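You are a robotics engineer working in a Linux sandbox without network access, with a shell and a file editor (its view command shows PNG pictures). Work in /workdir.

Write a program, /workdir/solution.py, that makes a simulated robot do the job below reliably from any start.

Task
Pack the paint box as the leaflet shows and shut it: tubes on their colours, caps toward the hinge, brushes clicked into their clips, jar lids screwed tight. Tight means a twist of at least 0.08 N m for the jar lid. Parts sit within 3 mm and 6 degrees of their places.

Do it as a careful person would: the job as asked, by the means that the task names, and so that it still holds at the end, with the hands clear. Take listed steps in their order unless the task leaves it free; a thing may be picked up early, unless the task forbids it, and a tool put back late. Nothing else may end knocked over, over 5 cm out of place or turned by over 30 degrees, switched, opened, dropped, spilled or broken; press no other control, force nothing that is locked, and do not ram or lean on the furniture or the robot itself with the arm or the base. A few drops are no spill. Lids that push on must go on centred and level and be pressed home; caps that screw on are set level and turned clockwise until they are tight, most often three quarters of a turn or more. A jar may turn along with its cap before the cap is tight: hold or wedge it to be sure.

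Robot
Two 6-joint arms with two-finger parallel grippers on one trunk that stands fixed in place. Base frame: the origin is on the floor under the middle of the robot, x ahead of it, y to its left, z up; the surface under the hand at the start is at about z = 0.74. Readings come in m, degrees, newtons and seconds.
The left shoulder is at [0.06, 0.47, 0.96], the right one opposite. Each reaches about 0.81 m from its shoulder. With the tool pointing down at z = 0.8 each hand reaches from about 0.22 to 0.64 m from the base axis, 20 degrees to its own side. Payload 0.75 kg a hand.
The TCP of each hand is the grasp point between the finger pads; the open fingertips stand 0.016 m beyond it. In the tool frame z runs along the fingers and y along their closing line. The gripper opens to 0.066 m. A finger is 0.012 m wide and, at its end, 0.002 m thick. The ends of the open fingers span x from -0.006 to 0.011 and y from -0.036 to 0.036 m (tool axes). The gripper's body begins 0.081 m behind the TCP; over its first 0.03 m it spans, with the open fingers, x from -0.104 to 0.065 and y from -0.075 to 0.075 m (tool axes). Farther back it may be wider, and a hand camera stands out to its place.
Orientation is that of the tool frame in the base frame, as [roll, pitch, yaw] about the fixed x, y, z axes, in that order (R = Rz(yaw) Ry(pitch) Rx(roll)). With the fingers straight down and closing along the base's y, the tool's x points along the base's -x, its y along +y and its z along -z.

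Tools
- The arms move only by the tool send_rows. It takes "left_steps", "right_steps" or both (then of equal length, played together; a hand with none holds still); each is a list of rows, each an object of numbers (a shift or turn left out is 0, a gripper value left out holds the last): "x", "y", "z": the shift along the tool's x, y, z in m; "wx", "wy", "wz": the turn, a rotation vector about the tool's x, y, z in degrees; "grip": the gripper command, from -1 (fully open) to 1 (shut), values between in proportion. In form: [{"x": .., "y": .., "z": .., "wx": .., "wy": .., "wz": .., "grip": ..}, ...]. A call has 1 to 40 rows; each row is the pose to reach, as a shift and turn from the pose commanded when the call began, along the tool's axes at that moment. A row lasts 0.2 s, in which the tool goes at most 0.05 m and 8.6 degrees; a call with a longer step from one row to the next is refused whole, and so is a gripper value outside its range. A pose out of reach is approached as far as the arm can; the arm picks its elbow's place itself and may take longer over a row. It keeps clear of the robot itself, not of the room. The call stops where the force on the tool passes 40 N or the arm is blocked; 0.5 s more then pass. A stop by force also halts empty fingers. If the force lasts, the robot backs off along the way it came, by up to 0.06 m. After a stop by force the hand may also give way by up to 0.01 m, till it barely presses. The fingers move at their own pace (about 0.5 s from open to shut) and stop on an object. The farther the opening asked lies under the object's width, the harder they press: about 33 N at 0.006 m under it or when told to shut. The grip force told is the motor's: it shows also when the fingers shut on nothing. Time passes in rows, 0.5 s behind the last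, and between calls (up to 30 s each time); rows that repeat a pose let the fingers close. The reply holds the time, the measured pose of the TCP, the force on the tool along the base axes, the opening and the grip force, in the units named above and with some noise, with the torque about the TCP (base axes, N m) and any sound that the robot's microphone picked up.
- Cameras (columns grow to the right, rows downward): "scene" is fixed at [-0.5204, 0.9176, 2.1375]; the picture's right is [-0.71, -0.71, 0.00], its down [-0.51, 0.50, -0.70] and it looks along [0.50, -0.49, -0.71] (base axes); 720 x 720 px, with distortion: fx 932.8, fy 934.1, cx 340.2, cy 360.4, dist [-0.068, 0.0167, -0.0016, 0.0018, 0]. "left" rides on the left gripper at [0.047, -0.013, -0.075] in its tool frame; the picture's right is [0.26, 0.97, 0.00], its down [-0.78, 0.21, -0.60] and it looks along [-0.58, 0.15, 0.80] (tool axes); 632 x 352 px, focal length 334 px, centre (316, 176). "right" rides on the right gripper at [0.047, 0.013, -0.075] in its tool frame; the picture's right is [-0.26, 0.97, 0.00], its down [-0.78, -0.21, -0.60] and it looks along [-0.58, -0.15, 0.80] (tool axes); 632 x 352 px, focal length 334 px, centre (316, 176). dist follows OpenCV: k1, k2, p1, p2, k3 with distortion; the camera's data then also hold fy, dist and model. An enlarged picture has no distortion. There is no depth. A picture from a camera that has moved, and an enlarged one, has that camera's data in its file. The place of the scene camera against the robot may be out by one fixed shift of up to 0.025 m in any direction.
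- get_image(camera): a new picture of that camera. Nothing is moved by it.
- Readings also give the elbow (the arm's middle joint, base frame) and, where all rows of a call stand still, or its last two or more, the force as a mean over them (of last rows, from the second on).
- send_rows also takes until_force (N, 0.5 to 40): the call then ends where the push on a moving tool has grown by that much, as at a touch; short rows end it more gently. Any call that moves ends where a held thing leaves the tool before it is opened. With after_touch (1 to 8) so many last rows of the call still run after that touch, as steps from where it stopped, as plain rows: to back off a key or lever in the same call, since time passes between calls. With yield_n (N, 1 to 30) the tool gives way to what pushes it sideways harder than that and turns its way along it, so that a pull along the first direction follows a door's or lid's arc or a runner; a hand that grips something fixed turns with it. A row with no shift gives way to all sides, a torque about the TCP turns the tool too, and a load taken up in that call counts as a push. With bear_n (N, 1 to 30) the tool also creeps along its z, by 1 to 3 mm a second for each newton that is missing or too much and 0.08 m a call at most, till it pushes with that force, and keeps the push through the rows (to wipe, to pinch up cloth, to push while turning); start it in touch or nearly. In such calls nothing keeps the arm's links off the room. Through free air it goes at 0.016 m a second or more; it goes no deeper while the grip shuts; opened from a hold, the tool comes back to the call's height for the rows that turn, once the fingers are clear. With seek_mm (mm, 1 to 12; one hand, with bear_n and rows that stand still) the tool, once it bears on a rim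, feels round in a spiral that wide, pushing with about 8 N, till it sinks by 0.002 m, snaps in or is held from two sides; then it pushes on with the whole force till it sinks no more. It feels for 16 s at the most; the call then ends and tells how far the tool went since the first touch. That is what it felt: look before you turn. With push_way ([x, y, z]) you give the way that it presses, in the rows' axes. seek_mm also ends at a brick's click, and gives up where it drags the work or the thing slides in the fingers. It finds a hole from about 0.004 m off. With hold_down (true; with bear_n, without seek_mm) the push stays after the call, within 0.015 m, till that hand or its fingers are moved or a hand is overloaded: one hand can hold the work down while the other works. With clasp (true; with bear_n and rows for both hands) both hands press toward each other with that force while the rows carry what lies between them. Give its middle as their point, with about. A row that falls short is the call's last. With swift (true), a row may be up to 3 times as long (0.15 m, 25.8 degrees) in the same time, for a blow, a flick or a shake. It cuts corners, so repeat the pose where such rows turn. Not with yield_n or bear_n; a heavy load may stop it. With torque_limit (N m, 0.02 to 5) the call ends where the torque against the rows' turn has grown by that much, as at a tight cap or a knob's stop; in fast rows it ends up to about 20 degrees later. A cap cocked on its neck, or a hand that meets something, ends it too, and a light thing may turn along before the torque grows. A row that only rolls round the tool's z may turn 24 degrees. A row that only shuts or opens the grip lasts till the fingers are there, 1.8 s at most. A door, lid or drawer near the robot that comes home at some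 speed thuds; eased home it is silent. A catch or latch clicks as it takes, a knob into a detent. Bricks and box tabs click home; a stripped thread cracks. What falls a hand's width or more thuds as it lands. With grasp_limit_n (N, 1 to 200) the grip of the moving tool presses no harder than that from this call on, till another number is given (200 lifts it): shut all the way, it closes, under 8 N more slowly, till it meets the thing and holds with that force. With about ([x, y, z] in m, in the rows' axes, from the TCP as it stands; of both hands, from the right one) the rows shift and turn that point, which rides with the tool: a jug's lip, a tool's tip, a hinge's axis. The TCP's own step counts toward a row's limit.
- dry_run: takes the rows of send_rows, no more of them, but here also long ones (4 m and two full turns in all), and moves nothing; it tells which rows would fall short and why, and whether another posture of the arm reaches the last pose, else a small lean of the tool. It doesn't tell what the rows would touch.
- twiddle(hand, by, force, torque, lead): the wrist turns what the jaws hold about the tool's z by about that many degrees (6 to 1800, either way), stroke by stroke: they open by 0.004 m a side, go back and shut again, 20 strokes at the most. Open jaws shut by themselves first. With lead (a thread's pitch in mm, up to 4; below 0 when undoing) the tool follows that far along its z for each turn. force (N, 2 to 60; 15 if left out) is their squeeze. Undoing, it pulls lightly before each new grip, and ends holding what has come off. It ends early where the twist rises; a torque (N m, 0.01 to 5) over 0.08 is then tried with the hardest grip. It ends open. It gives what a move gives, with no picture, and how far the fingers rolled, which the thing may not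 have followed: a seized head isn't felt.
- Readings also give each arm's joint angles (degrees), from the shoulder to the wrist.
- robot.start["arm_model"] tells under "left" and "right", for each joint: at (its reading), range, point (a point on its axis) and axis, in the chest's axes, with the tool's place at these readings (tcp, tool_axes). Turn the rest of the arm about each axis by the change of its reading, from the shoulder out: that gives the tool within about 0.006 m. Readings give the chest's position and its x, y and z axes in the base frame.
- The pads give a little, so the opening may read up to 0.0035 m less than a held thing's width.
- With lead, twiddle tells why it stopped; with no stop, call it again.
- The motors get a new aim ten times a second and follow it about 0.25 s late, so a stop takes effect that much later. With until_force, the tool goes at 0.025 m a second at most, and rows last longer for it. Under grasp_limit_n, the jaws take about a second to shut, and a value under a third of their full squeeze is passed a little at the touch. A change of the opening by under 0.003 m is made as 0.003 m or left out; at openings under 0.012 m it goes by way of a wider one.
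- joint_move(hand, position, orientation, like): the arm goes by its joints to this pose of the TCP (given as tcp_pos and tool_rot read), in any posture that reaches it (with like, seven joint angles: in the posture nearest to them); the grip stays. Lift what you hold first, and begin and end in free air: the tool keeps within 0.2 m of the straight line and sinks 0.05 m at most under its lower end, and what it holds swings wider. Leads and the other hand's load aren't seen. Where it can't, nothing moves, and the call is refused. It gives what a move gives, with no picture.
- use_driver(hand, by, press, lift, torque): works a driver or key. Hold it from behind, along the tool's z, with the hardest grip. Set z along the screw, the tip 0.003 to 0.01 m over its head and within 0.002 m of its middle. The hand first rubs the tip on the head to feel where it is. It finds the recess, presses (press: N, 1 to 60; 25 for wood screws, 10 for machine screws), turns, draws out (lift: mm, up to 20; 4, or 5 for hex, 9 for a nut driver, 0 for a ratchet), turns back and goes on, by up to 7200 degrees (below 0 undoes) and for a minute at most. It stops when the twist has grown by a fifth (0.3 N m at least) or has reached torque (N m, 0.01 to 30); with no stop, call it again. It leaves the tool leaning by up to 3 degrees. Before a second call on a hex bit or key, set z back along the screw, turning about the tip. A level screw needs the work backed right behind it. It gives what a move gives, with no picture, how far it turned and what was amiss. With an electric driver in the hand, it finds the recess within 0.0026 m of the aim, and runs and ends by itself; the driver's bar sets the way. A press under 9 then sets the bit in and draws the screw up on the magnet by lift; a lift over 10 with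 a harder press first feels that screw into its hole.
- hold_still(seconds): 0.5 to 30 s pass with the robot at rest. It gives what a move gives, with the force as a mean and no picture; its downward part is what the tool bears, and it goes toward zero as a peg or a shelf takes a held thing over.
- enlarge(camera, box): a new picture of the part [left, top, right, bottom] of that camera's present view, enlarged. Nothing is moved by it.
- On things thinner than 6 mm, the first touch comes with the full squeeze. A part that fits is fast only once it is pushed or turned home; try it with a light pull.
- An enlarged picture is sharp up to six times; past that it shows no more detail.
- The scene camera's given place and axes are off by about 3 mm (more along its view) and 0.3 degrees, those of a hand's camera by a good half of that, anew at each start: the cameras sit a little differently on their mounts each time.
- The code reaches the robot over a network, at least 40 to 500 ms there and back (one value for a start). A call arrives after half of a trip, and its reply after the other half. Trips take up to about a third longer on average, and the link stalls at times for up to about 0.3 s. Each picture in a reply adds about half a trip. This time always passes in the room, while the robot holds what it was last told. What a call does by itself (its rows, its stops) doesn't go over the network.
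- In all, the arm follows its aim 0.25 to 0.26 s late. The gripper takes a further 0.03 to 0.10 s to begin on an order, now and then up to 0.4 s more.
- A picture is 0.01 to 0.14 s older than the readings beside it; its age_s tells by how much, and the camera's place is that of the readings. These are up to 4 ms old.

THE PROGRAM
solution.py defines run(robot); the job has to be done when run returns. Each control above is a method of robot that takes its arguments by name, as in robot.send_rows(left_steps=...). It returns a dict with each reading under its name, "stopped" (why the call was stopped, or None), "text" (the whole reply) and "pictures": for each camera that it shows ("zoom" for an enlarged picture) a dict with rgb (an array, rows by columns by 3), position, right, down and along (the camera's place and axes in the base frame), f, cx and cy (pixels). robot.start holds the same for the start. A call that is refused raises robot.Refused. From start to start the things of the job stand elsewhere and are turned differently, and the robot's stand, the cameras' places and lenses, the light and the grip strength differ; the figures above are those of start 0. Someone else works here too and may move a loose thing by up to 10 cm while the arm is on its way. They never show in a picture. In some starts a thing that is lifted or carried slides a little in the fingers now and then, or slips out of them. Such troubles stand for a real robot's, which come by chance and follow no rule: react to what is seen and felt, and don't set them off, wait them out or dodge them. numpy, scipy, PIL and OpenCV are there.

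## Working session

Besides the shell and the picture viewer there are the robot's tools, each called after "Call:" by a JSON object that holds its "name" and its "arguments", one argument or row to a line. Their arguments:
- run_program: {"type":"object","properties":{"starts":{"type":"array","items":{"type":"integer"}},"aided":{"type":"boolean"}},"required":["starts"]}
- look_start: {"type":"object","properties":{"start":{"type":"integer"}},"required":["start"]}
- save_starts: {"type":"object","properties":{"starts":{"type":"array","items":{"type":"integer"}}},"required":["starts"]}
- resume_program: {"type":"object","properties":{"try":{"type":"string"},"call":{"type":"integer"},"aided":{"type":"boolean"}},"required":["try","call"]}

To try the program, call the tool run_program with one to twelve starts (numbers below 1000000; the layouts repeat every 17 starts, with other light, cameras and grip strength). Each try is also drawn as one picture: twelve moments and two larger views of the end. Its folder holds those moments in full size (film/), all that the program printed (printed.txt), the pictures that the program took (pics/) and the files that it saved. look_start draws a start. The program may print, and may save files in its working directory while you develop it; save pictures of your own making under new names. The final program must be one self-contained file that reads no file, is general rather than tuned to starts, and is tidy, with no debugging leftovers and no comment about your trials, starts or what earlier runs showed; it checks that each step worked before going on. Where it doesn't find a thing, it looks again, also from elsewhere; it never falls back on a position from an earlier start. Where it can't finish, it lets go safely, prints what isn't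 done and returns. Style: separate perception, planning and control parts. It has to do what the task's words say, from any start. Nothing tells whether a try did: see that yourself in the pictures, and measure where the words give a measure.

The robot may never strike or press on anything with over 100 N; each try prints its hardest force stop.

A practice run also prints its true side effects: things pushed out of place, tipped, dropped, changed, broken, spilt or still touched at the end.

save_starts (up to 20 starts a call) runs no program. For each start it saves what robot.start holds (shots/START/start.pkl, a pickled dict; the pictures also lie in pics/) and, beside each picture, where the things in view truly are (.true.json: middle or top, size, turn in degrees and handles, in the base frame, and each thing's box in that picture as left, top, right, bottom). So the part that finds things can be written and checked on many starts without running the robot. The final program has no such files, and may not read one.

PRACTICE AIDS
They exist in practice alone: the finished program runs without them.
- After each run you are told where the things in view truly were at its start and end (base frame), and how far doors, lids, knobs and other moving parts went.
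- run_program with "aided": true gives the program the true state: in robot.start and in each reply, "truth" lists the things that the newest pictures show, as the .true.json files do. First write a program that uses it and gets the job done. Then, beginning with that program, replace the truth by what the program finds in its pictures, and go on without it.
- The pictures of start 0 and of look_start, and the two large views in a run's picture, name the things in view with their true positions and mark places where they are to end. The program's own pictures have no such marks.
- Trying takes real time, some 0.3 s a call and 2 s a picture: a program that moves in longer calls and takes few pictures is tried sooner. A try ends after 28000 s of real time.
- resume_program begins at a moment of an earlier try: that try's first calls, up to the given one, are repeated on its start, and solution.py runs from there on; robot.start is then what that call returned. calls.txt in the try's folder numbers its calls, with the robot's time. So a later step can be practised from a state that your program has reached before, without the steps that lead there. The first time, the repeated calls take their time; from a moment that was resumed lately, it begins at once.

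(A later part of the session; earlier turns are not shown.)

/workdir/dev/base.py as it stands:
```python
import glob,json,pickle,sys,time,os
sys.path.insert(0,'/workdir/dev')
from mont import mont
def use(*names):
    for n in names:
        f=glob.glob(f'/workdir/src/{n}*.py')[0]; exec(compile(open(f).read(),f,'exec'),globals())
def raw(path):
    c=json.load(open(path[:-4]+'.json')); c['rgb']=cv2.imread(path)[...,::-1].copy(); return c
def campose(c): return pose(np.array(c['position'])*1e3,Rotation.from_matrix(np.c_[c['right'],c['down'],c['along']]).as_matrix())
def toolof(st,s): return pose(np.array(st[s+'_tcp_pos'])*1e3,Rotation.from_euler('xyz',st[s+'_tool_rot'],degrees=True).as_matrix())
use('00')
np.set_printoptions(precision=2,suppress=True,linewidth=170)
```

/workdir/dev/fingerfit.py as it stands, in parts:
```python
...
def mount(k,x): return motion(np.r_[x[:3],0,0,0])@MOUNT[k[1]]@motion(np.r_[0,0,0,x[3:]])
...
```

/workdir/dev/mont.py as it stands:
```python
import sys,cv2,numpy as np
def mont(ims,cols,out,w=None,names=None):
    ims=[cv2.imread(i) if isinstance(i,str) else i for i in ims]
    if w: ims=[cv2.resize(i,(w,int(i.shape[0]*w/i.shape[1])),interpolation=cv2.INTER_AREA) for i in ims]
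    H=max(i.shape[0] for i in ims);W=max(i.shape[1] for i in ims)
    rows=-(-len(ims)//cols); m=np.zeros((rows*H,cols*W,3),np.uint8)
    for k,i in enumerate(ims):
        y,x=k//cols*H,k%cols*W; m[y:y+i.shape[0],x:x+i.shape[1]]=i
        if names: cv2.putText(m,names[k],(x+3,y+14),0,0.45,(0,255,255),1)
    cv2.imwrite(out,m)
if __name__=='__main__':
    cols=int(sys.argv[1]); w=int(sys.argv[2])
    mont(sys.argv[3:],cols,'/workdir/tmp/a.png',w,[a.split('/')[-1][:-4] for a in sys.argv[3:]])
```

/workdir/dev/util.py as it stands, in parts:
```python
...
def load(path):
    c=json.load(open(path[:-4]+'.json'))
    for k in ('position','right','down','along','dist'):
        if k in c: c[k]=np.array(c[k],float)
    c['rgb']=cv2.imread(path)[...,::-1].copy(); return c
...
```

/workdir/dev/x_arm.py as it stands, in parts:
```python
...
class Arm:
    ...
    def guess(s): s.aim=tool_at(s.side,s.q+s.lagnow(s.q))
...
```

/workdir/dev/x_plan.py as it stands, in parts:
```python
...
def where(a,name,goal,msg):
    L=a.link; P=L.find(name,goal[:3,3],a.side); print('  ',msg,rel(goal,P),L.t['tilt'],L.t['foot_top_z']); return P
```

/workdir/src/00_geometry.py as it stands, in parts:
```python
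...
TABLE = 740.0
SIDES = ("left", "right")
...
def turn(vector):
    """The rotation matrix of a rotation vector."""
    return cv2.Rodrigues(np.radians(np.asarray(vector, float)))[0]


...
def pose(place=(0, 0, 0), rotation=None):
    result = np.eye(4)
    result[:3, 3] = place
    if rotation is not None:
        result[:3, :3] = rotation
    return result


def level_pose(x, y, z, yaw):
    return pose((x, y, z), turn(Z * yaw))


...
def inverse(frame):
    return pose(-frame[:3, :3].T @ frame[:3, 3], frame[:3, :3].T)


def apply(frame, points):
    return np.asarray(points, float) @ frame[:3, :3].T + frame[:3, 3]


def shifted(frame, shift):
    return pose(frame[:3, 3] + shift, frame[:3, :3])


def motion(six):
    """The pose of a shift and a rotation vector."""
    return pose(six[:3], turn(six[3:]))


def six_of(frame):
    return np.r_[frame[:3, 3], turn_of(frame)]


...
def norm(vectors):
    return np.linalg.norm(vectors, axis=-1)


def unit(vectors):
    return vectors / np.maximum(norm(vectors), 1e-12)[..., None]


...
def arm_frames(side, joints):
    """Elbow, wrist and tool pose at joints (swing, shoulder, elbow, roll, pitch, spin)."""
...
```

View /workdir/tmp/a.png

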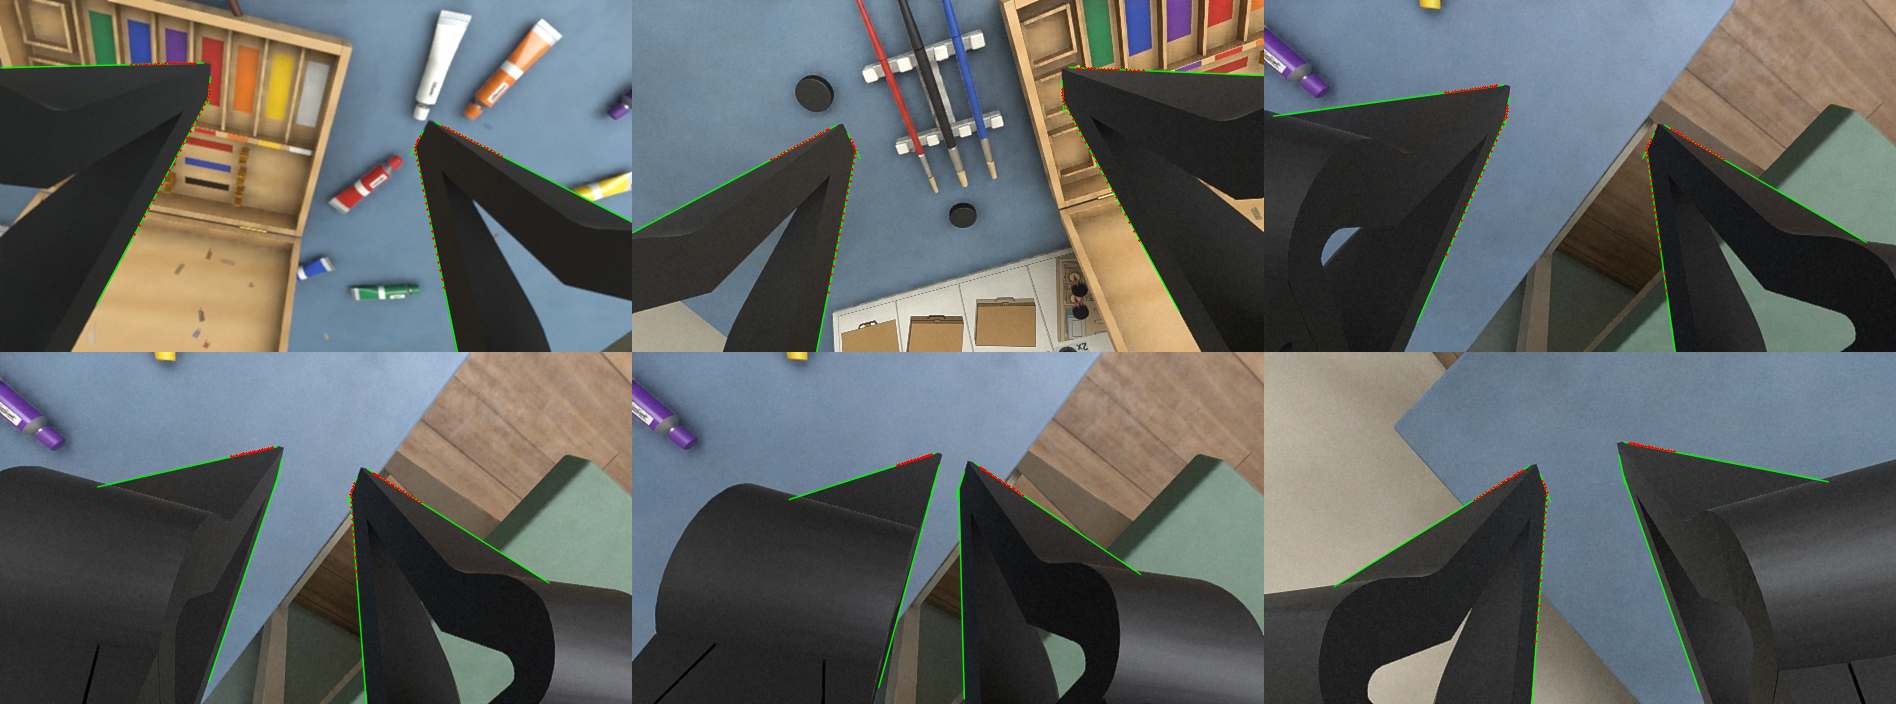

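```bash
cd /workdir
cat > src/10_shapes.py <<'EOF'

# ======================================================================================
# Shapes. The box's own frame lies under its middle: x toward the jars, y toward the hinge.
# A part's own frame lies in its middle; a tube's cap is at +y, a brush's bristles are at +x.
# ======================================================================================

COLOURS = {
    "table": (92, 120, 155), "wood": (205, 168, 120), "floor": (170, 134, 92), "brass": (175, 125, 35),
    "brown": (85, 52, 35), "white": (205, 205, 205), "yellow": (225, 190, 40), "orange": (220, 120, 45),
    "red": (175, 45, 40), "purple": (100, 52, 145), "blue": (48, 75, 170), "green": (35, 112, 65),
    "black": (38, 38, 40), "metal": (160, 162, 165), "amber": (160, 85, 25), "cream": (220, 200, 130),
    "teal": (30, 85, 92), "bristle": (190, 165, 125), "print": (180, 180, 180)}
TUBE_COLOURS = ("white", "yellow", "orange", "red", "purple", "blue", "green")
BRUSH_RADIUS = {"red": 3.5, "blue": 4.5, "black": 5.5}
SLOT_X = -125.0 + 33.0 * np.arange(7)
CLIP_X = (-67.0, 13.0)
CLIP_Y = 26.1 + 27.0 * np.arange(3)
POCKETS = ((117.0, -67.0, 17.6), (117.0, -14.0, 17.6), (117.0, 55.0, 25.6))
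BOX_HALF = (148.0, 110.5)
FLOOR, RIM, POCKET_TOP = 8.0, 36.0, 19.0
HINGE = np.array([0.0, 111.3, RIM])
COVER_OPEN = 105.0
PAD = np.array([3.2, 0.0, 16.0])
WIDE = 66.0


@dataclass(eq=False)
class Piece:
    """A convex piece of a thing, of one colour."""
    corners: np.ndarray
    colour: str


class Shape:
    """Convex pieces with their faces and edges."""

    def __init__(self, pieces):
        self.pieces = pieces
        planes, self.first_plane, edges = [], [], []
        for piece in pieces:
            hull = ConvexHull(piece.corners)
            self.first_plane.append(sum(map(len, planes)))
            planes.append(np.unique(hull.equations.round(5), axis=0))
            for face, neighbours in enumerate(hull.neighbors):
                for corner, other in enumerate(neighbours):
                    normals = hull.equations[[face, other], :3]
                    if other > face and normals[0] @ normals[1] < 0.99999:
                        edges.append(np.r_[piece.corners[np.delete(hull.simplices[face], corner)], normals])
        self.planes, self.edges = np.concatenate(planes).astype(np.float32), np.array(edges)
        self.piece_of_plane = np.repeat(np.arange(len(pieces)), [len(faces) for faces in planes])
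        self.colours = np.array([list(COLOURS).index(piece.colour) for piece in pieces])
        self.corners = np.concatenate([piece.corners for piece in pieces])
        self.half = np.abs(self.corners).max(0)
        self.radius = norm(self.corners).max()

    def cast(self, eye, rays):
        """How far each ray goes till it meets the shape, with the colour and the normal there."""
        slope = rays.astype(np.float32) @ self.planes[:, :3].T + np.float32(1e-12)
        far = -(self.planes[:, :3] @ eye.astype(np.float32) + self.planes[:, 3]) / slope
        entries = np.where(slope < 0, far, -np.inf)
        enter = np.maximum.reduceat(entries, self.first_plane, axis=1)
        leave = np.minimum.reduceat(np.where(slope > 0, far, np.inf), self.first_plane, axis=1)
        enter[(enter > leave) | (enter < 0)] = np.inf
        piece = enter.argmin(1)
        plane = np.where(self.piece_of_plane == piece[:, None], entries, -np.inf).argmax(1)
        return enter.min(1), self.colours[piece], self.planes[plane, :3]


def block(xs, ys, zs, colour):
    return Piece(np.array(list(itertools.product(xs, ys, zs)), float), colour)


def rounded_block(half_x, half_y, zs, bevels, colour):
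    """A block with bevelled upright edges and a bevel below and above."""
    corners = []
    for z, way, bevel in zip(zs, (1, -1), bevels):
        for sx, sy in itertools.product((-1, 1), (-1, 1)):
            corners += [(sx * half_x, sy * (half_y - 1.6), z + way * bevel),
                        (sx * (half_x - 1.6), sy * half_y, z + way * bevel),
                        (sx * (half_x - 1.6), sy * (half_y - 1.6), z)]
    return Piece(np.array(corners), colour)


def round_piece(axis, sections, colour, count=20):
    """A piece through elliptic sections (place along the axis, half width, half height)."""
    angles = np.arange(count) * 2 * np.pi / count
    rings = [np.insert(np.c_[width * np.cos(angles), height * np.sin(angles)], axis, at, axis=1)
             for at, width, height in sections]
    return Piece(np.concatenate(rings), colour)


def walls(x, y, half_x, half_y, thickness, zs):
    """Four walls round an opening."""
    outer_x, outer_y = half_x + thickness, half_y + thickness
    return [wall for s in (-1, 1) for wall in (
        block((x + s * half_x, x + s * outer_x), (y - outer_y, y + outer_y), zs, "wood"),
        block((x - outer_x, x + outer_x), (y + s * half_y, y + s * outer_y), zs, "wood"))]


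def tube_shape(colour):
    return Shape([block((-13.3, 13.3), (-49, -44), (-0.8, 0.8), "metal"),
                  round_piece(1, ((-44, 13.3, 1.0), (-38.7, 12.6, 2.5)), "white"),
                  round_piece(1, ((-38.7, 12.6, 2.5), (-10, 9.8, 8.4)), colour),
                  round_piece(1, ((-10, 9.8, 8.4), (-1.3, 9.5, 9.5)), "white"),
                  round_piece(1, ((-1.3, 9.5, 9.5), (30, 9.5, 9.5)), colour),
                  round_piece(1, ((30, 9.5, 9.5), (35, 4.5, 4.5)), "metal"),
                  round_piece(1, ((36.5, 7, 7), (49, 6, 6)), colour),
                  block((-4.5, 4.5), (6, 28.5), (8, 9.6), "print")])


def brush_shape(colour):
    r = BRUSH_RADIUS[colour]
    return Shape([round_piece(0, ((-105, 0.55 * r, 0.55 * r), (-52.5, r, r), (52.5, r, r)), colour, 16),
                  round_piece(0, ((52.5, r, r), (83, 0.9 * r, 0.9 * r)), "metal", 16),
                  round_piece(0, ((83, 0.85 * r, 0.85 * r), (105, 0.55 * r, 0.55 * r)), "bristle", 16)])


def cover_at(angle):
    """The pose of the box's lid in the box's frame."""
    return pose(HINGE, turn(-X * angle)) @ pose(-HINGE)


def moved_pieces(frame, pieces):
    return [Piece(apply(frame, piece.corners), piece.colour) for piece in pieces]


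JAR = Shape([rounded_block(17, 17, (-18, 8), (1.6, 1.6), "amber"),
             round_piece(2, ((8, 14.2, 14.2), (18, 14.2, 14.2)), "amber", 32),
             round_piece(2, ((17, 11.3, 11.3), (18.1, 11.3, 11.3)), "cream", 32),
             block((-17.1, 17.1), (-13, 13), (-12, 3), "print"), block((-13, 13), (-17.1, 17.1), (-12, 3), "print")])
TIN = Shape([rounded_block(16.7, 24.7, (-19, 11), (1.6, 0), "teal"), rounded_block(17, 25, (11, 19), (0, 1.6), "metal"),
             block((-9.6, 9.6), (-19, 19), (18, 19.1), "print")])
LID = Shape([round_piece(2, ((-5, 17, 17), (5, 17, 17)), "black", 32)])
REST = Shape([block((x - 6.5, x + 6.5), (-57, 57), (0, 12), "white") for x in (-42, 42)]
             + [block((x - 5.5, x + 5.5), (y - 5.5, y + 5.5), (12, 20), "white")
                for x in (-42, 42) for y in (-50, -16.7, 16.7, 50)] + [block((-36, 36), (-10, 10), (0, 4), "white")])
BOX_SOLID = (walls(0, 0, 140, 102.5, 8, (0, RIM))
             + [block((-140, 140), (-102.5, 102.5), (0, FLOOR), "floor"),
                block((-140, 89), (1.25, 6.25), (FLOOR, 22), "wood")]
             + [block((x + 15, x + 18), (-102.5, 1.25), (FLOOR, 17), "wood") for x in SLOT_X]
             + [wall for x, y, half in POCKETS for wall in walls(x, y, 17.6, half, 3, (FLOOR, POCKET_TOP))]
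             + [block((x - 4, x + 4), (y - r - 2.3, y + r + 2.3), (FLOOR, 23 + r), "brass")
                for x in CLIP_X for y, r in zip(CLIP_Y, BRUSH_RADIUS.values())]
             + [block((-48, 48), (-132, -110.5), (14, 24), "brown")])
BOX = Shape(BOX_SOLID
            + [block((x - 10, x + 10), (-84.9, -19.9), (FLOOR, 8.35), c) for x, c in zip(SLOT_X, TUBE_COLOURS)]
            + [block((x - 11, x + 11), (1.25, 6.25), (22, 22.4), c) for x, c in zip(SLOT_X, TUBE_COLOURS)]
            + [block((-53, -1), (y - 5, y + 5), (FLOOR, 8.35), c) for y, c in zip(CLIP_Y, BRUSH_RADIUS)])
COVER = Shape(walls(0, 0, 140, 102.5, 8, (RIM, 56))
              + [block((-148, 148), (-110.5, 110.5), (54, 60), "wood"),
                 block((-14, 14), (-122, -110.5), (44, 56), "brass")])
OPEN_BOX = Shape(BOX.pieces + moved_pieces(cover_at(COVER_OPEN), COVER.pieces))
SHUT_BOX = Shape(BOX_SOLID[:4] + BOX_SOLID[-1:] + COVER.pieces)

# The straight outlines of a finger (outer edge, inner edge, tip) and the body behind them;
# y counts outward from the pad.
FINGER_LINES = np.array([[(8.44, 1.97, 16), (18.99, 24.38, -36)], [(-1.51, -0.05, 16), (-21.22, 5.32, -40)],
                         [(8.44, -0.04, 16.14), (-1.51, -0.04, 16.14)]])
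FINGER_ROOT = np.array([(x, y, z) for y in (5, 42) for x, z in ((18, -36), (26, -40), (30, -48), (30, -66), (-34, -66))]
                       + [(-21, 5, -38), (-21, 24, -38)], float)


def hand_balls(opening):
    """Balls (x, y, z, radius) that cover the hand, with a margin that grows away from the tips."""
    balls = []
    for up in (0, 3, 6, 10, 14, 19, 25, 32, 40, 48, 56, 68, 80):
        xs = np.linspace(-1.5 - 0.352 * up, np.interp(up, (0, 52, 64), (8.4, 19, 30)), 3)
        for spread in (0.095 * up, np.interp(up, (0, 52, 62), (2, 24.4, 38))):
            balls += [(x, s * (opening / 2 + spread), PAD[2] - up, 0.05 * up) for x in xs for s in (-1, 1)]
    balls += [(x, y, -89, 22) for x in (-20, 16) for y in (-61, -41, -20, 0, 20, 41, 61)]
    balls += [(50, y, -83, 22) for y in (-20, 0, 20)]
    balls += [(x, y, z, 24) for x in (-98, -76) for y in (-9, 9) for z in (-116, -130)]
    balls += [(-45, 0, -135, 28), (0, 0, -120, 40), (0, 0, -160, 40), (0, 0, -200, 40)]
    return np.array(balls, float)


def arm_balls(side, joints, hand):
    """The hand's balls and those of the forearm, in the base frame."""
    elbow, wrist, tool = arm_frames(side, joints)
    forearm = np.c_[wrist + np.outer(np.linspace(0.1, 1, 8), elbow - wrist), np.full(8, 40.0)]
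    return np.r_[np.c_[apply(tool, hand[:, :3]), hand[:, 3]], forearm]
EOF
cat > src/20_vision.py <<'EOF'

# ======================================================================================
# Perception: pictures, and fitting shapes to them
# ======================================================================================

PALETTE = np.array(list(COLOURS.values()), float)
COLOUR = {name: index for index, name in enumerate(COLOURS)}
TABLE_AREA = ((215.0, 730.0), (-620.0, 620.0))
MOUNT = {side: pose((47.1, -12.4 * s, -75.2), turn(Z * (90 - 14.84 * s)) @ turn(X * -36.62))
         for side, s in zip(SIDES, (1, -1))}


def tint_of(rgb):
    """Two numbers for the hue and strength of a colour, and one for its brightness."""
    return np.log(rgb + 14.0) @ np.array([[0.707, 0.408, 0.333], [-0.707, 0.408, 0.333], [0, -0.816, 0.333]], rgb.dtype)


def cast_into(eye, rays, bodies):
    """Depth, colour, normal and body (-1: the table) that each ray meets first; bodies are (shape, pose)."""
    depth = np.minimum((TABLE - eye[2]) / np.minimum(rays[:, 2], -1e-6), 1e5)
    colour, body, normal = np.full(len(rays), COLOUR["table"]), np.full(len(rays), -1), np.tile(Z, (len(rays), 1))
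    for index, (shape, frame) in enumerate(bodies):
        near = np.flatnonzero(norm(np.cross(rays, frame[:3, 3] - eye)) < shape.radius)
        if len(near):
            far, paint, facing = shape.cast(apply(inverse(frame), eye), rays[near] @ frame[:3, :3])
            hit = far < depth[near]
            depth[near[hit]], colour[near[hit]], body[near[hit]] = far[hit], paint[hit], index
            normal[near[hit]] = facing[hit] @ frame[:3, :3].T
    return depth, colour, normal, body


def shaded(colour, normal):
    return PALETTE[colour] * (0.66 + 0.34 * np.clip(normal[:, 2:], 0, 1))


class View:
    """A picture with its camera's pose and a mask of the pixels that the robot doesn't hide."""

    def __init__(self, picture, camera):
        self.rgb = np.asarray(picture["rgb"], np.float32)
        self.camera, self.focal = camera, float(picture["f"])
        self.centre = np.array([picture["cx"], picture["cy"]], float) - 0.5
        self.size = np.array(self.rgb.shape[1::-1])
        self.free = np.zeros(self.rgb.shape[:2], np.uint8)
        self.free[3:-3, 3:-3] = 1
        self.gain, self.odds = np.ones(3, np.float32), None

    @property
    def eye(self):
        return self.camera[:3, 3]

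    def project(self, points):
        local = (points - self.eye) @ self.camera[:3, :3]
        return local[..., :2] / np.maximum(local[..., 2:], 3.0) * self.focal + self.centre

    def rays(self, pixels):
        return unit(np.c_[(pixels - self.centre) / self.focal, np.ones(len(pixels))] @ self.camera[:3, :3].T)

    def on_level(self, pixels, height):
        rays = self.rays(pixels)
        return self.eye + rays * ((height - self.eye[2]) / np.minimum(rays[:, 2:], -1e-3))

    def index(self, pixels):
        """Row and column of each pixel; those outside land on the masked border."""
        whole = np.clip(pixels + 0.5, 0, self.size - 1).astype(np.intp)
        return whole[..., 1], whole[..., 0]

    def shows(self, points):
        return self.free[self.index(self.project(points))] > 0

    def hide_fingers(self, tool, opening):
        for points, s in itertools.product((FINGER_LINES.reshape(-1, 3), FINGER_ROOT), (1, -1)):
            if points is not FINGER_ROOT:
                points = np.r_[points, [(19, 5, -36), (-21, 24, -40)]]
            pixels = self.project(apply(tool, (points + Y * opening / 2) * (1, s, 1)))
            outline = cv2.convexHull(pixels.astype(np.int32))
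            cv2.fillConvexPoly(self.free, outline, 0)
            cv2.polylines(self.free, [outline], True, 0, 7)

    def hide_balls(self, balls):
        depth = (balls[:, :3] - self.eye) @ self.camera[:3, 2]
        for pixel, radius, far in zip(self.project(balls[:, :3]), balls[:, 3], depth):
            if far > 60:
                cv2.circle(self.free, tuple(map(int, pixel)), int((radius + 12) * self.focal / far), 0, -1)

    def balance(self, bodies):
        """Takes out exposure and colour cast by the table and the wood in view."""
        pixels = grid(*(np.linspace(8, size - 8, 26) for size in self.size))
        pixels = pixels[self.free[self.index(pixels)] > 0]
        rays = self.rays(pixels)
        depth, colour, normal, _ = cast_into(self.eye, rays, bodies)
        known = on_table(self.eye + rays * depth[:, None]) & (colour <= COLOUR["floor"])
        if known.sum() >= 12:
            ratios = np.log(shaded(colour, normal) / (self.rgb[self.index(pixels)] + 1))[known]
            brightness = ratios.mean(1, keepdims=True)
            cast = np.clip(np.median(ratios - brightness, axis=0), -0.25, 0.25)
            self.gain = np.exp(np.median(brightness) + cast).astype(np.float32)

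    def likeness(self):
        """For each pixel and colour of the palette, how well they agree (0 to 1)."""
        if self.odds is None:
            tints = tint_of(cv2.GaussianBlur(self.rgb, (0, 0), 0.8) * self.gain)
            misfit = np.empty((len(PALETTE),) + self.free.shape, np.float32)
            for index, tint in enumerate(tint_of(PALETTE)):
                strength = norm(tint[:2])
                hue = unit(tint[:2] + 1e-6)
                axes = np.array([[*hue, 0], [-hue[1], hue[0], 0], [0, 0, 1]])
                spread = (0.08 + 0.17 * strength, 0.07 + 0.08 * strength, 0.45)
                misfit[index] = (((tints - tint.astype(np.float32)) @ (axes.T / spread).astype(np.float32)) ** 2).sum(2)
            self.odds = np.exp(-0.25 * (misfit - np.minimum(misfit.min(0), 8)))
        return self.odds


def grid(*axes):
    return np.stack(np.meshgrid(*axes, indexing="ij"), -1).reshape(-1, len(axes))


def on_table(points):
    return np.all([(low < points[..., k]) & (points[..., k] < high) for k, (low, high) in enumerate(TABLE_AREA)], axis=0)


@dataclass
class Outline:
    """Points on the edges of a shape that should show, in its own frame, and what to expect across them."""
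    points: np.ndarray
    across: np.ndarray
    contrast: np.ndarray


def outline_of(view, shape, frame, others):
    start, end, first, second = shape.edges.transpose(1, 0, 2)
    sight = apply(inverse(frame), view.eye) - start
    front, back = (sight * first).sum(1) > 0, (sight * second).sum(1) > 0
    useful = (front != back) | (front & ((first * second).sum(1) < 0.5))
    start, end = start[useful], end[useful]
    marks = np.r_[0, np.cumsum(norm(end - start))]
    spacing = max(4 * norm(frame[:3, 3] - view.eye) / view.focal, marks[-1] / 5000)
    along = np.arange(spacing / 2, marks[-1], spacing)
    edge = np.searchsorted(marks, along) - 1
    tangent = unit(end - start)[edge]
    points = start[edge] + tangent * (along - marks[edge])[:, None]
    shown = np.flatnonzero(view.shows(apply(frame, points)))
    shown = shown[::len(shown) // 1500 + 1]
    points, tangent = points[shown], tangent[shown]

    bodies = [(shape, frame)] + others
    sight = apply(frame, points) - view.eye
    pixels = view.project(apply(frame, points))
    run = view.project(apply(frame, points + 0.1 * tangent)) - pixels
    across = unit(run[:, ::-1] * (-1, 1))
    seen = cast_into(view.eye, unit(sight), bodies)[0] > norm(sight) - 1.0
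    points, pixels, across = points[seen], pixels[seen], across[seen]
    sides = [cast_into(view.eye, view.rays(pixels + s * 1.2 * across), bodies) for s in (-1, 1)]
    before, after = (shaded(colour, normal) for _, colour, normal, _ in sides)
    contrast, grey = after - before, unit(after + before)
    good = (norm(contrast) > 48) & ((sides[0][3] == 0) | (sides[1][3] == 0))
    for _, colour, _, _ in sides:
        good &= ~np.isin(colour, (COLOUR["print"], COLOUR["brass"], COLOUR["brown"]))
    contrast = unit(contrast - 0.65 * grey * (contrast * grey).sum(1, keepdims=True))
    return Outline(points[good], across[good], contrast[good])


def edge_profiles(view, pixels, across, contrast, reach):
    """The strength of the expected edge at each half pixel across it; the robot's pixels count as none."""
    offsets = np.arange(-reach - 1.5, reach + 1.6, 0.5)
    line = pixels[:, None] + across[:, None] * offsets[:, None]
    side = (across[:, ::-1] * (-1, 1))[:, None]
    colours = sum(cv2.remap(view.rgb, (line + s * side).astype(np.float32), None, cv2.INTER_LINEAR,
                            borderMode=cv2.BORDER_REPLICATE) for s in (-1.2, 0, 1.2)) * view.gain / 3
    slope = 2 * ndimage.gaussian_filter1d(colours, 1.6, axis=1, order=1, mode="nearest")
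    matching = (slope * contrast[:, None]).sum(2)
    matching *= np.clip(matching / (norm(slope) + 1e-6) / 0.45, 0, 1)
    return offsets, matching * view.free[view.index(line)]


def strongest(offsets, profiles, reach):
    """Where each profile has its best peak, near ones preferred, and how strong that is."""
    inner = profiles[:, 1:-1]
    peaks = (inner >= profiles[:, :-2]) & (inner > profiles[:, 2:])
    worth = np.sqrt(np.maximum(inner, 0)) * peaks * np.exp(-0.5 * (offsets[1:-1] / reach) ** 2)
    rows, best = np.arange(len(profiles)), worth.argmax(1) + 1
    before, peak, after = (profiles[rows, best + step] for step in (-1, 0, 1))
    finer = 0.25 * (before - after) / np.minimum(before - 2 * peak + after, -1e-6)
    return offsets[best] + np.clip(finer, -0.3, 0.3), peak * (worth.max(1) > 0)


def edge_rates(view, frame, points, across):
    """How many pixels each edge point goes across its edge for a unit of each of the six motions."""
    local = apply(inverse(view.camera) @ frame, points)
    push = np.c_[across, -(across * local[:, :2]).sum(1) / local[:, 2]] * view.focal / local[:, 2:]
    push = push @ view.camera[:3, :3].T @ frame[:3, :3]
    return np.c_[push, np.radians(np.cross(points, push))]


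@dataclass
class Fit:
    """A pose found in a picture. The weight is the inverse covariance that the picture alone gives."""
    pose: np.ndarray
    support: float = 0.0
    count: int = 0
    weight: np.ndarray = field(default_factory=lambda: np.zeros((6, 6)))


def best_shift(view, frame, outline, slack):
    """The shift along x and y and the turn about z, within the slack, that best lines the edges up."""
    rates = edge_rates(view, frame, outline.points, outline.across)[:, [0, 1, 5]]
    typical = np.percentile(np.abs(rates), 90, axis=0) + 1e-6
    tries = grid(*(np.linspace(-far, far, 2 * int(min(far * rate / 1.5, most)) + 1) * (far * rate >= 1.5)
                   for far, rate, most in zip(slack, typical, (12, 12, 5))))
    pick = slice(None, None, len(rates) // 300 + 1)
    moves = tries @ rates[pick].T
    reach = min(math.ceil(np.abs(moves).max()), 70)
    pixels = view.project(apply(frame, outline.points[pick]))
    offsets, profiles = edge_profiles(view, pixels, outline.across[pick], outline.contrast[pick], reach)
    worth = ndimage.gaussian_filter1d(ndimage.maximum_filter1d(np.tanh(profiles / 12), 3, axis=1), 2, axis=1)
    columns = np.clip(np.round((moves - offsets[0]) * 2).astype(int), 0, len(offsets) - 1)
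    scores = worth[np.arange(len(worth)), columns].mean(1) - 0.02 * ((tries / (np.array(slack) + 1e-6)) ** 2).sum(1)
    x, y, yaw = tries[scores.argmax()]
    return frame @ level_pose(x, y, 0, yaw)


def fit_edges(view, shape, guess, spread, others=(), slack=None):
    """Fits a shape's edges. The spread tells how far, along and about its own axes, it may be from the guess."""
    frame, others = guess, list(others)
    prior = np.diag(np.array(spread, float) ** -2)
    outline = outline_of(view, shape, frame, others)
    if slack is not None and len(outline.points) >= 8:
        frame = best_shift(view, frame, outline, slack)
    for reach, afresh in ((7, slack is not None), (4, False), (3, True), (2, False)):
        if afresh:
            outline = outline_of(view, shape, frame, others)
        if len(outline.points) < 8:
            return Fit(guess)
        pixels = view.project(apply(frame, outline.points))
        offsets, strength = strongest(*edge_profiles(view, pixels, outline.across, outline.contrast, reach), reach)
        found = pixels + outline.across * offsets[:, None]
        trust = np.clip((strength - 2) / 6, 0, 1) * min(1.0, 150 / len(pixels)) / 1.5
        for _ in range(4):
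            miss = ((found - view.project(apply(frame, outline.points))) * outline.across).sum(1)
            rates = edge_rates(view, frame, outline.points, outline.across)
            weighted = rates.T * trust / (1 + (miss / (0.35 * reach)) ** 2)
            weight = weighted @ rates
            frame = frame @ motion(np.linalg.solve(weight + prior, weighted @ miss - prior @ six_of(inverse(guess) @ frame)))
    return Fit(frame, float(np.mean((np.abs(miss) < 1.6) & (strength > 3))), len(miss), weight)


def fit_mount(picture, side, opening):
    """The pose of a hand's camera in the tool frame, from the outlines of its fingers, and the share that agree."""
    view = View(picture, MOUNT[side])
    points, ways = [], []
    for s, ((start, end), span) in itertools.product((1, -1), zip(FINGER_LINES, ((0.06, 0.42), (0.05, 0.7), (0.25, 0.75)))):
        shares = np.linspace(*span, 20 if span[0] < 0.2 else 8)[:, None]
        points.append((start + shares * (end - start) + Y * opening / 2) * (1, s, 1))
        run = np.diff(view.project(points[-1][[0, -1]]), axis=0)[0]
        way = unit(run[::-1] * (-1, 1))
        inside = view.project(np.array([0, s * (opening / 2 + 7), -8]))
        ways.append(np.tile(way * np.sign(way @ (view.project(points[-1][0]) - inside)), (len(shares), 1)))
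    points, ways, frame = np.concatenate(points), np.concatenate(ways), np.eye(4)
    view.rgb = np.minimum(view.rgb, 130)
    for reach in (24, 16, 9, 5, 3):
        pixels = view.project(apply(frame, points))
        offsets, profiles = edge_profiles(view, pixels, ways, np.full((len(points), 3), 0.577), reach)
        behind = view.rgb[view.index(pixels[:, None] + ways[:, None] * (offsets[:, None] - 4))].mean(2)
        offsets, strength = strongest(offsets, profiles * (behind < 85), reach)
        found = pixels + ways * offsets[:, None]
        for _ in range(5):
            miss = ((found - view.project(apply(frame, points))) * ways).sum(1)
            rates = edge_rates(view, frame, points, ways)[:, :3]
            weighted = rates.T * (strength > 4) / (1 + (miss / (0.2 * reach)) ** 2)
            frame = shifted(frame, np.linalg.solve(weighted @ rates + 0.3 * np.eye(3), weighted @ miss - 0.3 * frame[:3, 3]))
    return inverse(frame) @ MOUNT[side], float(np.mean((np.abs(miss) < 0.8) & (strength > 4)))
EOF
cat >> dev/base.py <<'EOF'
def shape_of(name):
    w=name.split()
    if w[-1]=='tube': return SH.setdefault(name,None) or SH.__setitem__(name,tube_shape(w[0])) or SH[name]
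    if w[-1]=='brush': return SH.setdefault(name,None) or SH.__setitem__(name,brush_shape(w[0])) or SH[name]
    return {'wax jar':JAR,'tack tin':TIN,'jar lid':LID,'paint box':BOX}[name]
SH={}
def tpose(t):
    T=level_pose(*np.array(t['centre'])*1e3,t['yaw']); return T@pose((0,10.7,-18)) if t['name']=='paint box' else T
def truth(s):
    T={}
    for c in('scene','left','right'):
        for t in json.load(open(f'/workdir/shots/{s}/pics/000_{c}.true.json'))['things']:
            if 'size' in t: T[t['name'],tuple(t['centre'])]=t
    return list(T.values())
def draw(v,fits=(),k=1,mask=True):
    im=np.clip(v.rgb*v.gain,0,255).astype('u1')[...,::-1].copy()
    if k!=1: im=cv2.resize(im,None,fx=k,fy=k,interpolation=cv2.INTER_CUBIC)
    if mask: cv2.drawContours(im,[c*k for c in cv2.findContours(v.free,cv2.RETR_LIST,1)[0]],-1,(255,0,255),1)
    for shape,T,others in fits:
        for u in v.project(apply(T,outline_of(v,shape,T,others).points)): cv2.circle(im,tuple(np.round(((u+.5)*k-.5)*16).astype(int)),10,(0,255,0),-1,16,4)
    return im
EOF
cat > tmp/t.py <<'EOF'
exec(open('/workdir/dev/base.py').read()); t=time.time(); use('10','20'); print(time.time()-t)
_,M=pickle.load(open('tmp/fingers.pkl','rb')); out=[]
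for k in range(17):
    for s in SIDES:
        m,q=fit_mount(raw(f'shots/{k}/pics/000_{s}.png'),s,65.97); out.append(np.r_[(m-M[k,s])[:3,3],q])
out=np.array(out); print(out.mean(0),out.std(0),np.abs(out).max(0),out[:,3].min())
ims=[]
for f,w in(('004_left',66),('006_left',46),('008_left',24),('011_left',8),('018_right',46),('021_right',24)):
    s=f[4:]; v=View(raw(f'runs/011_start13/pics/{f}.png'),M[13,s]); v.hide_fingers(np.eye(4),w); ims.append(draw(v))
mont(ims,3,'tmp/a.png',480)
EOF
python3 tmp/t.py
```

```text
0.0843505859375
[-0.01 -0.01  0.11  0.97] [0.08 0.15 0.1  0.06] [0.2  0.29 0.38 1.  ] 0.6458333333333334
```

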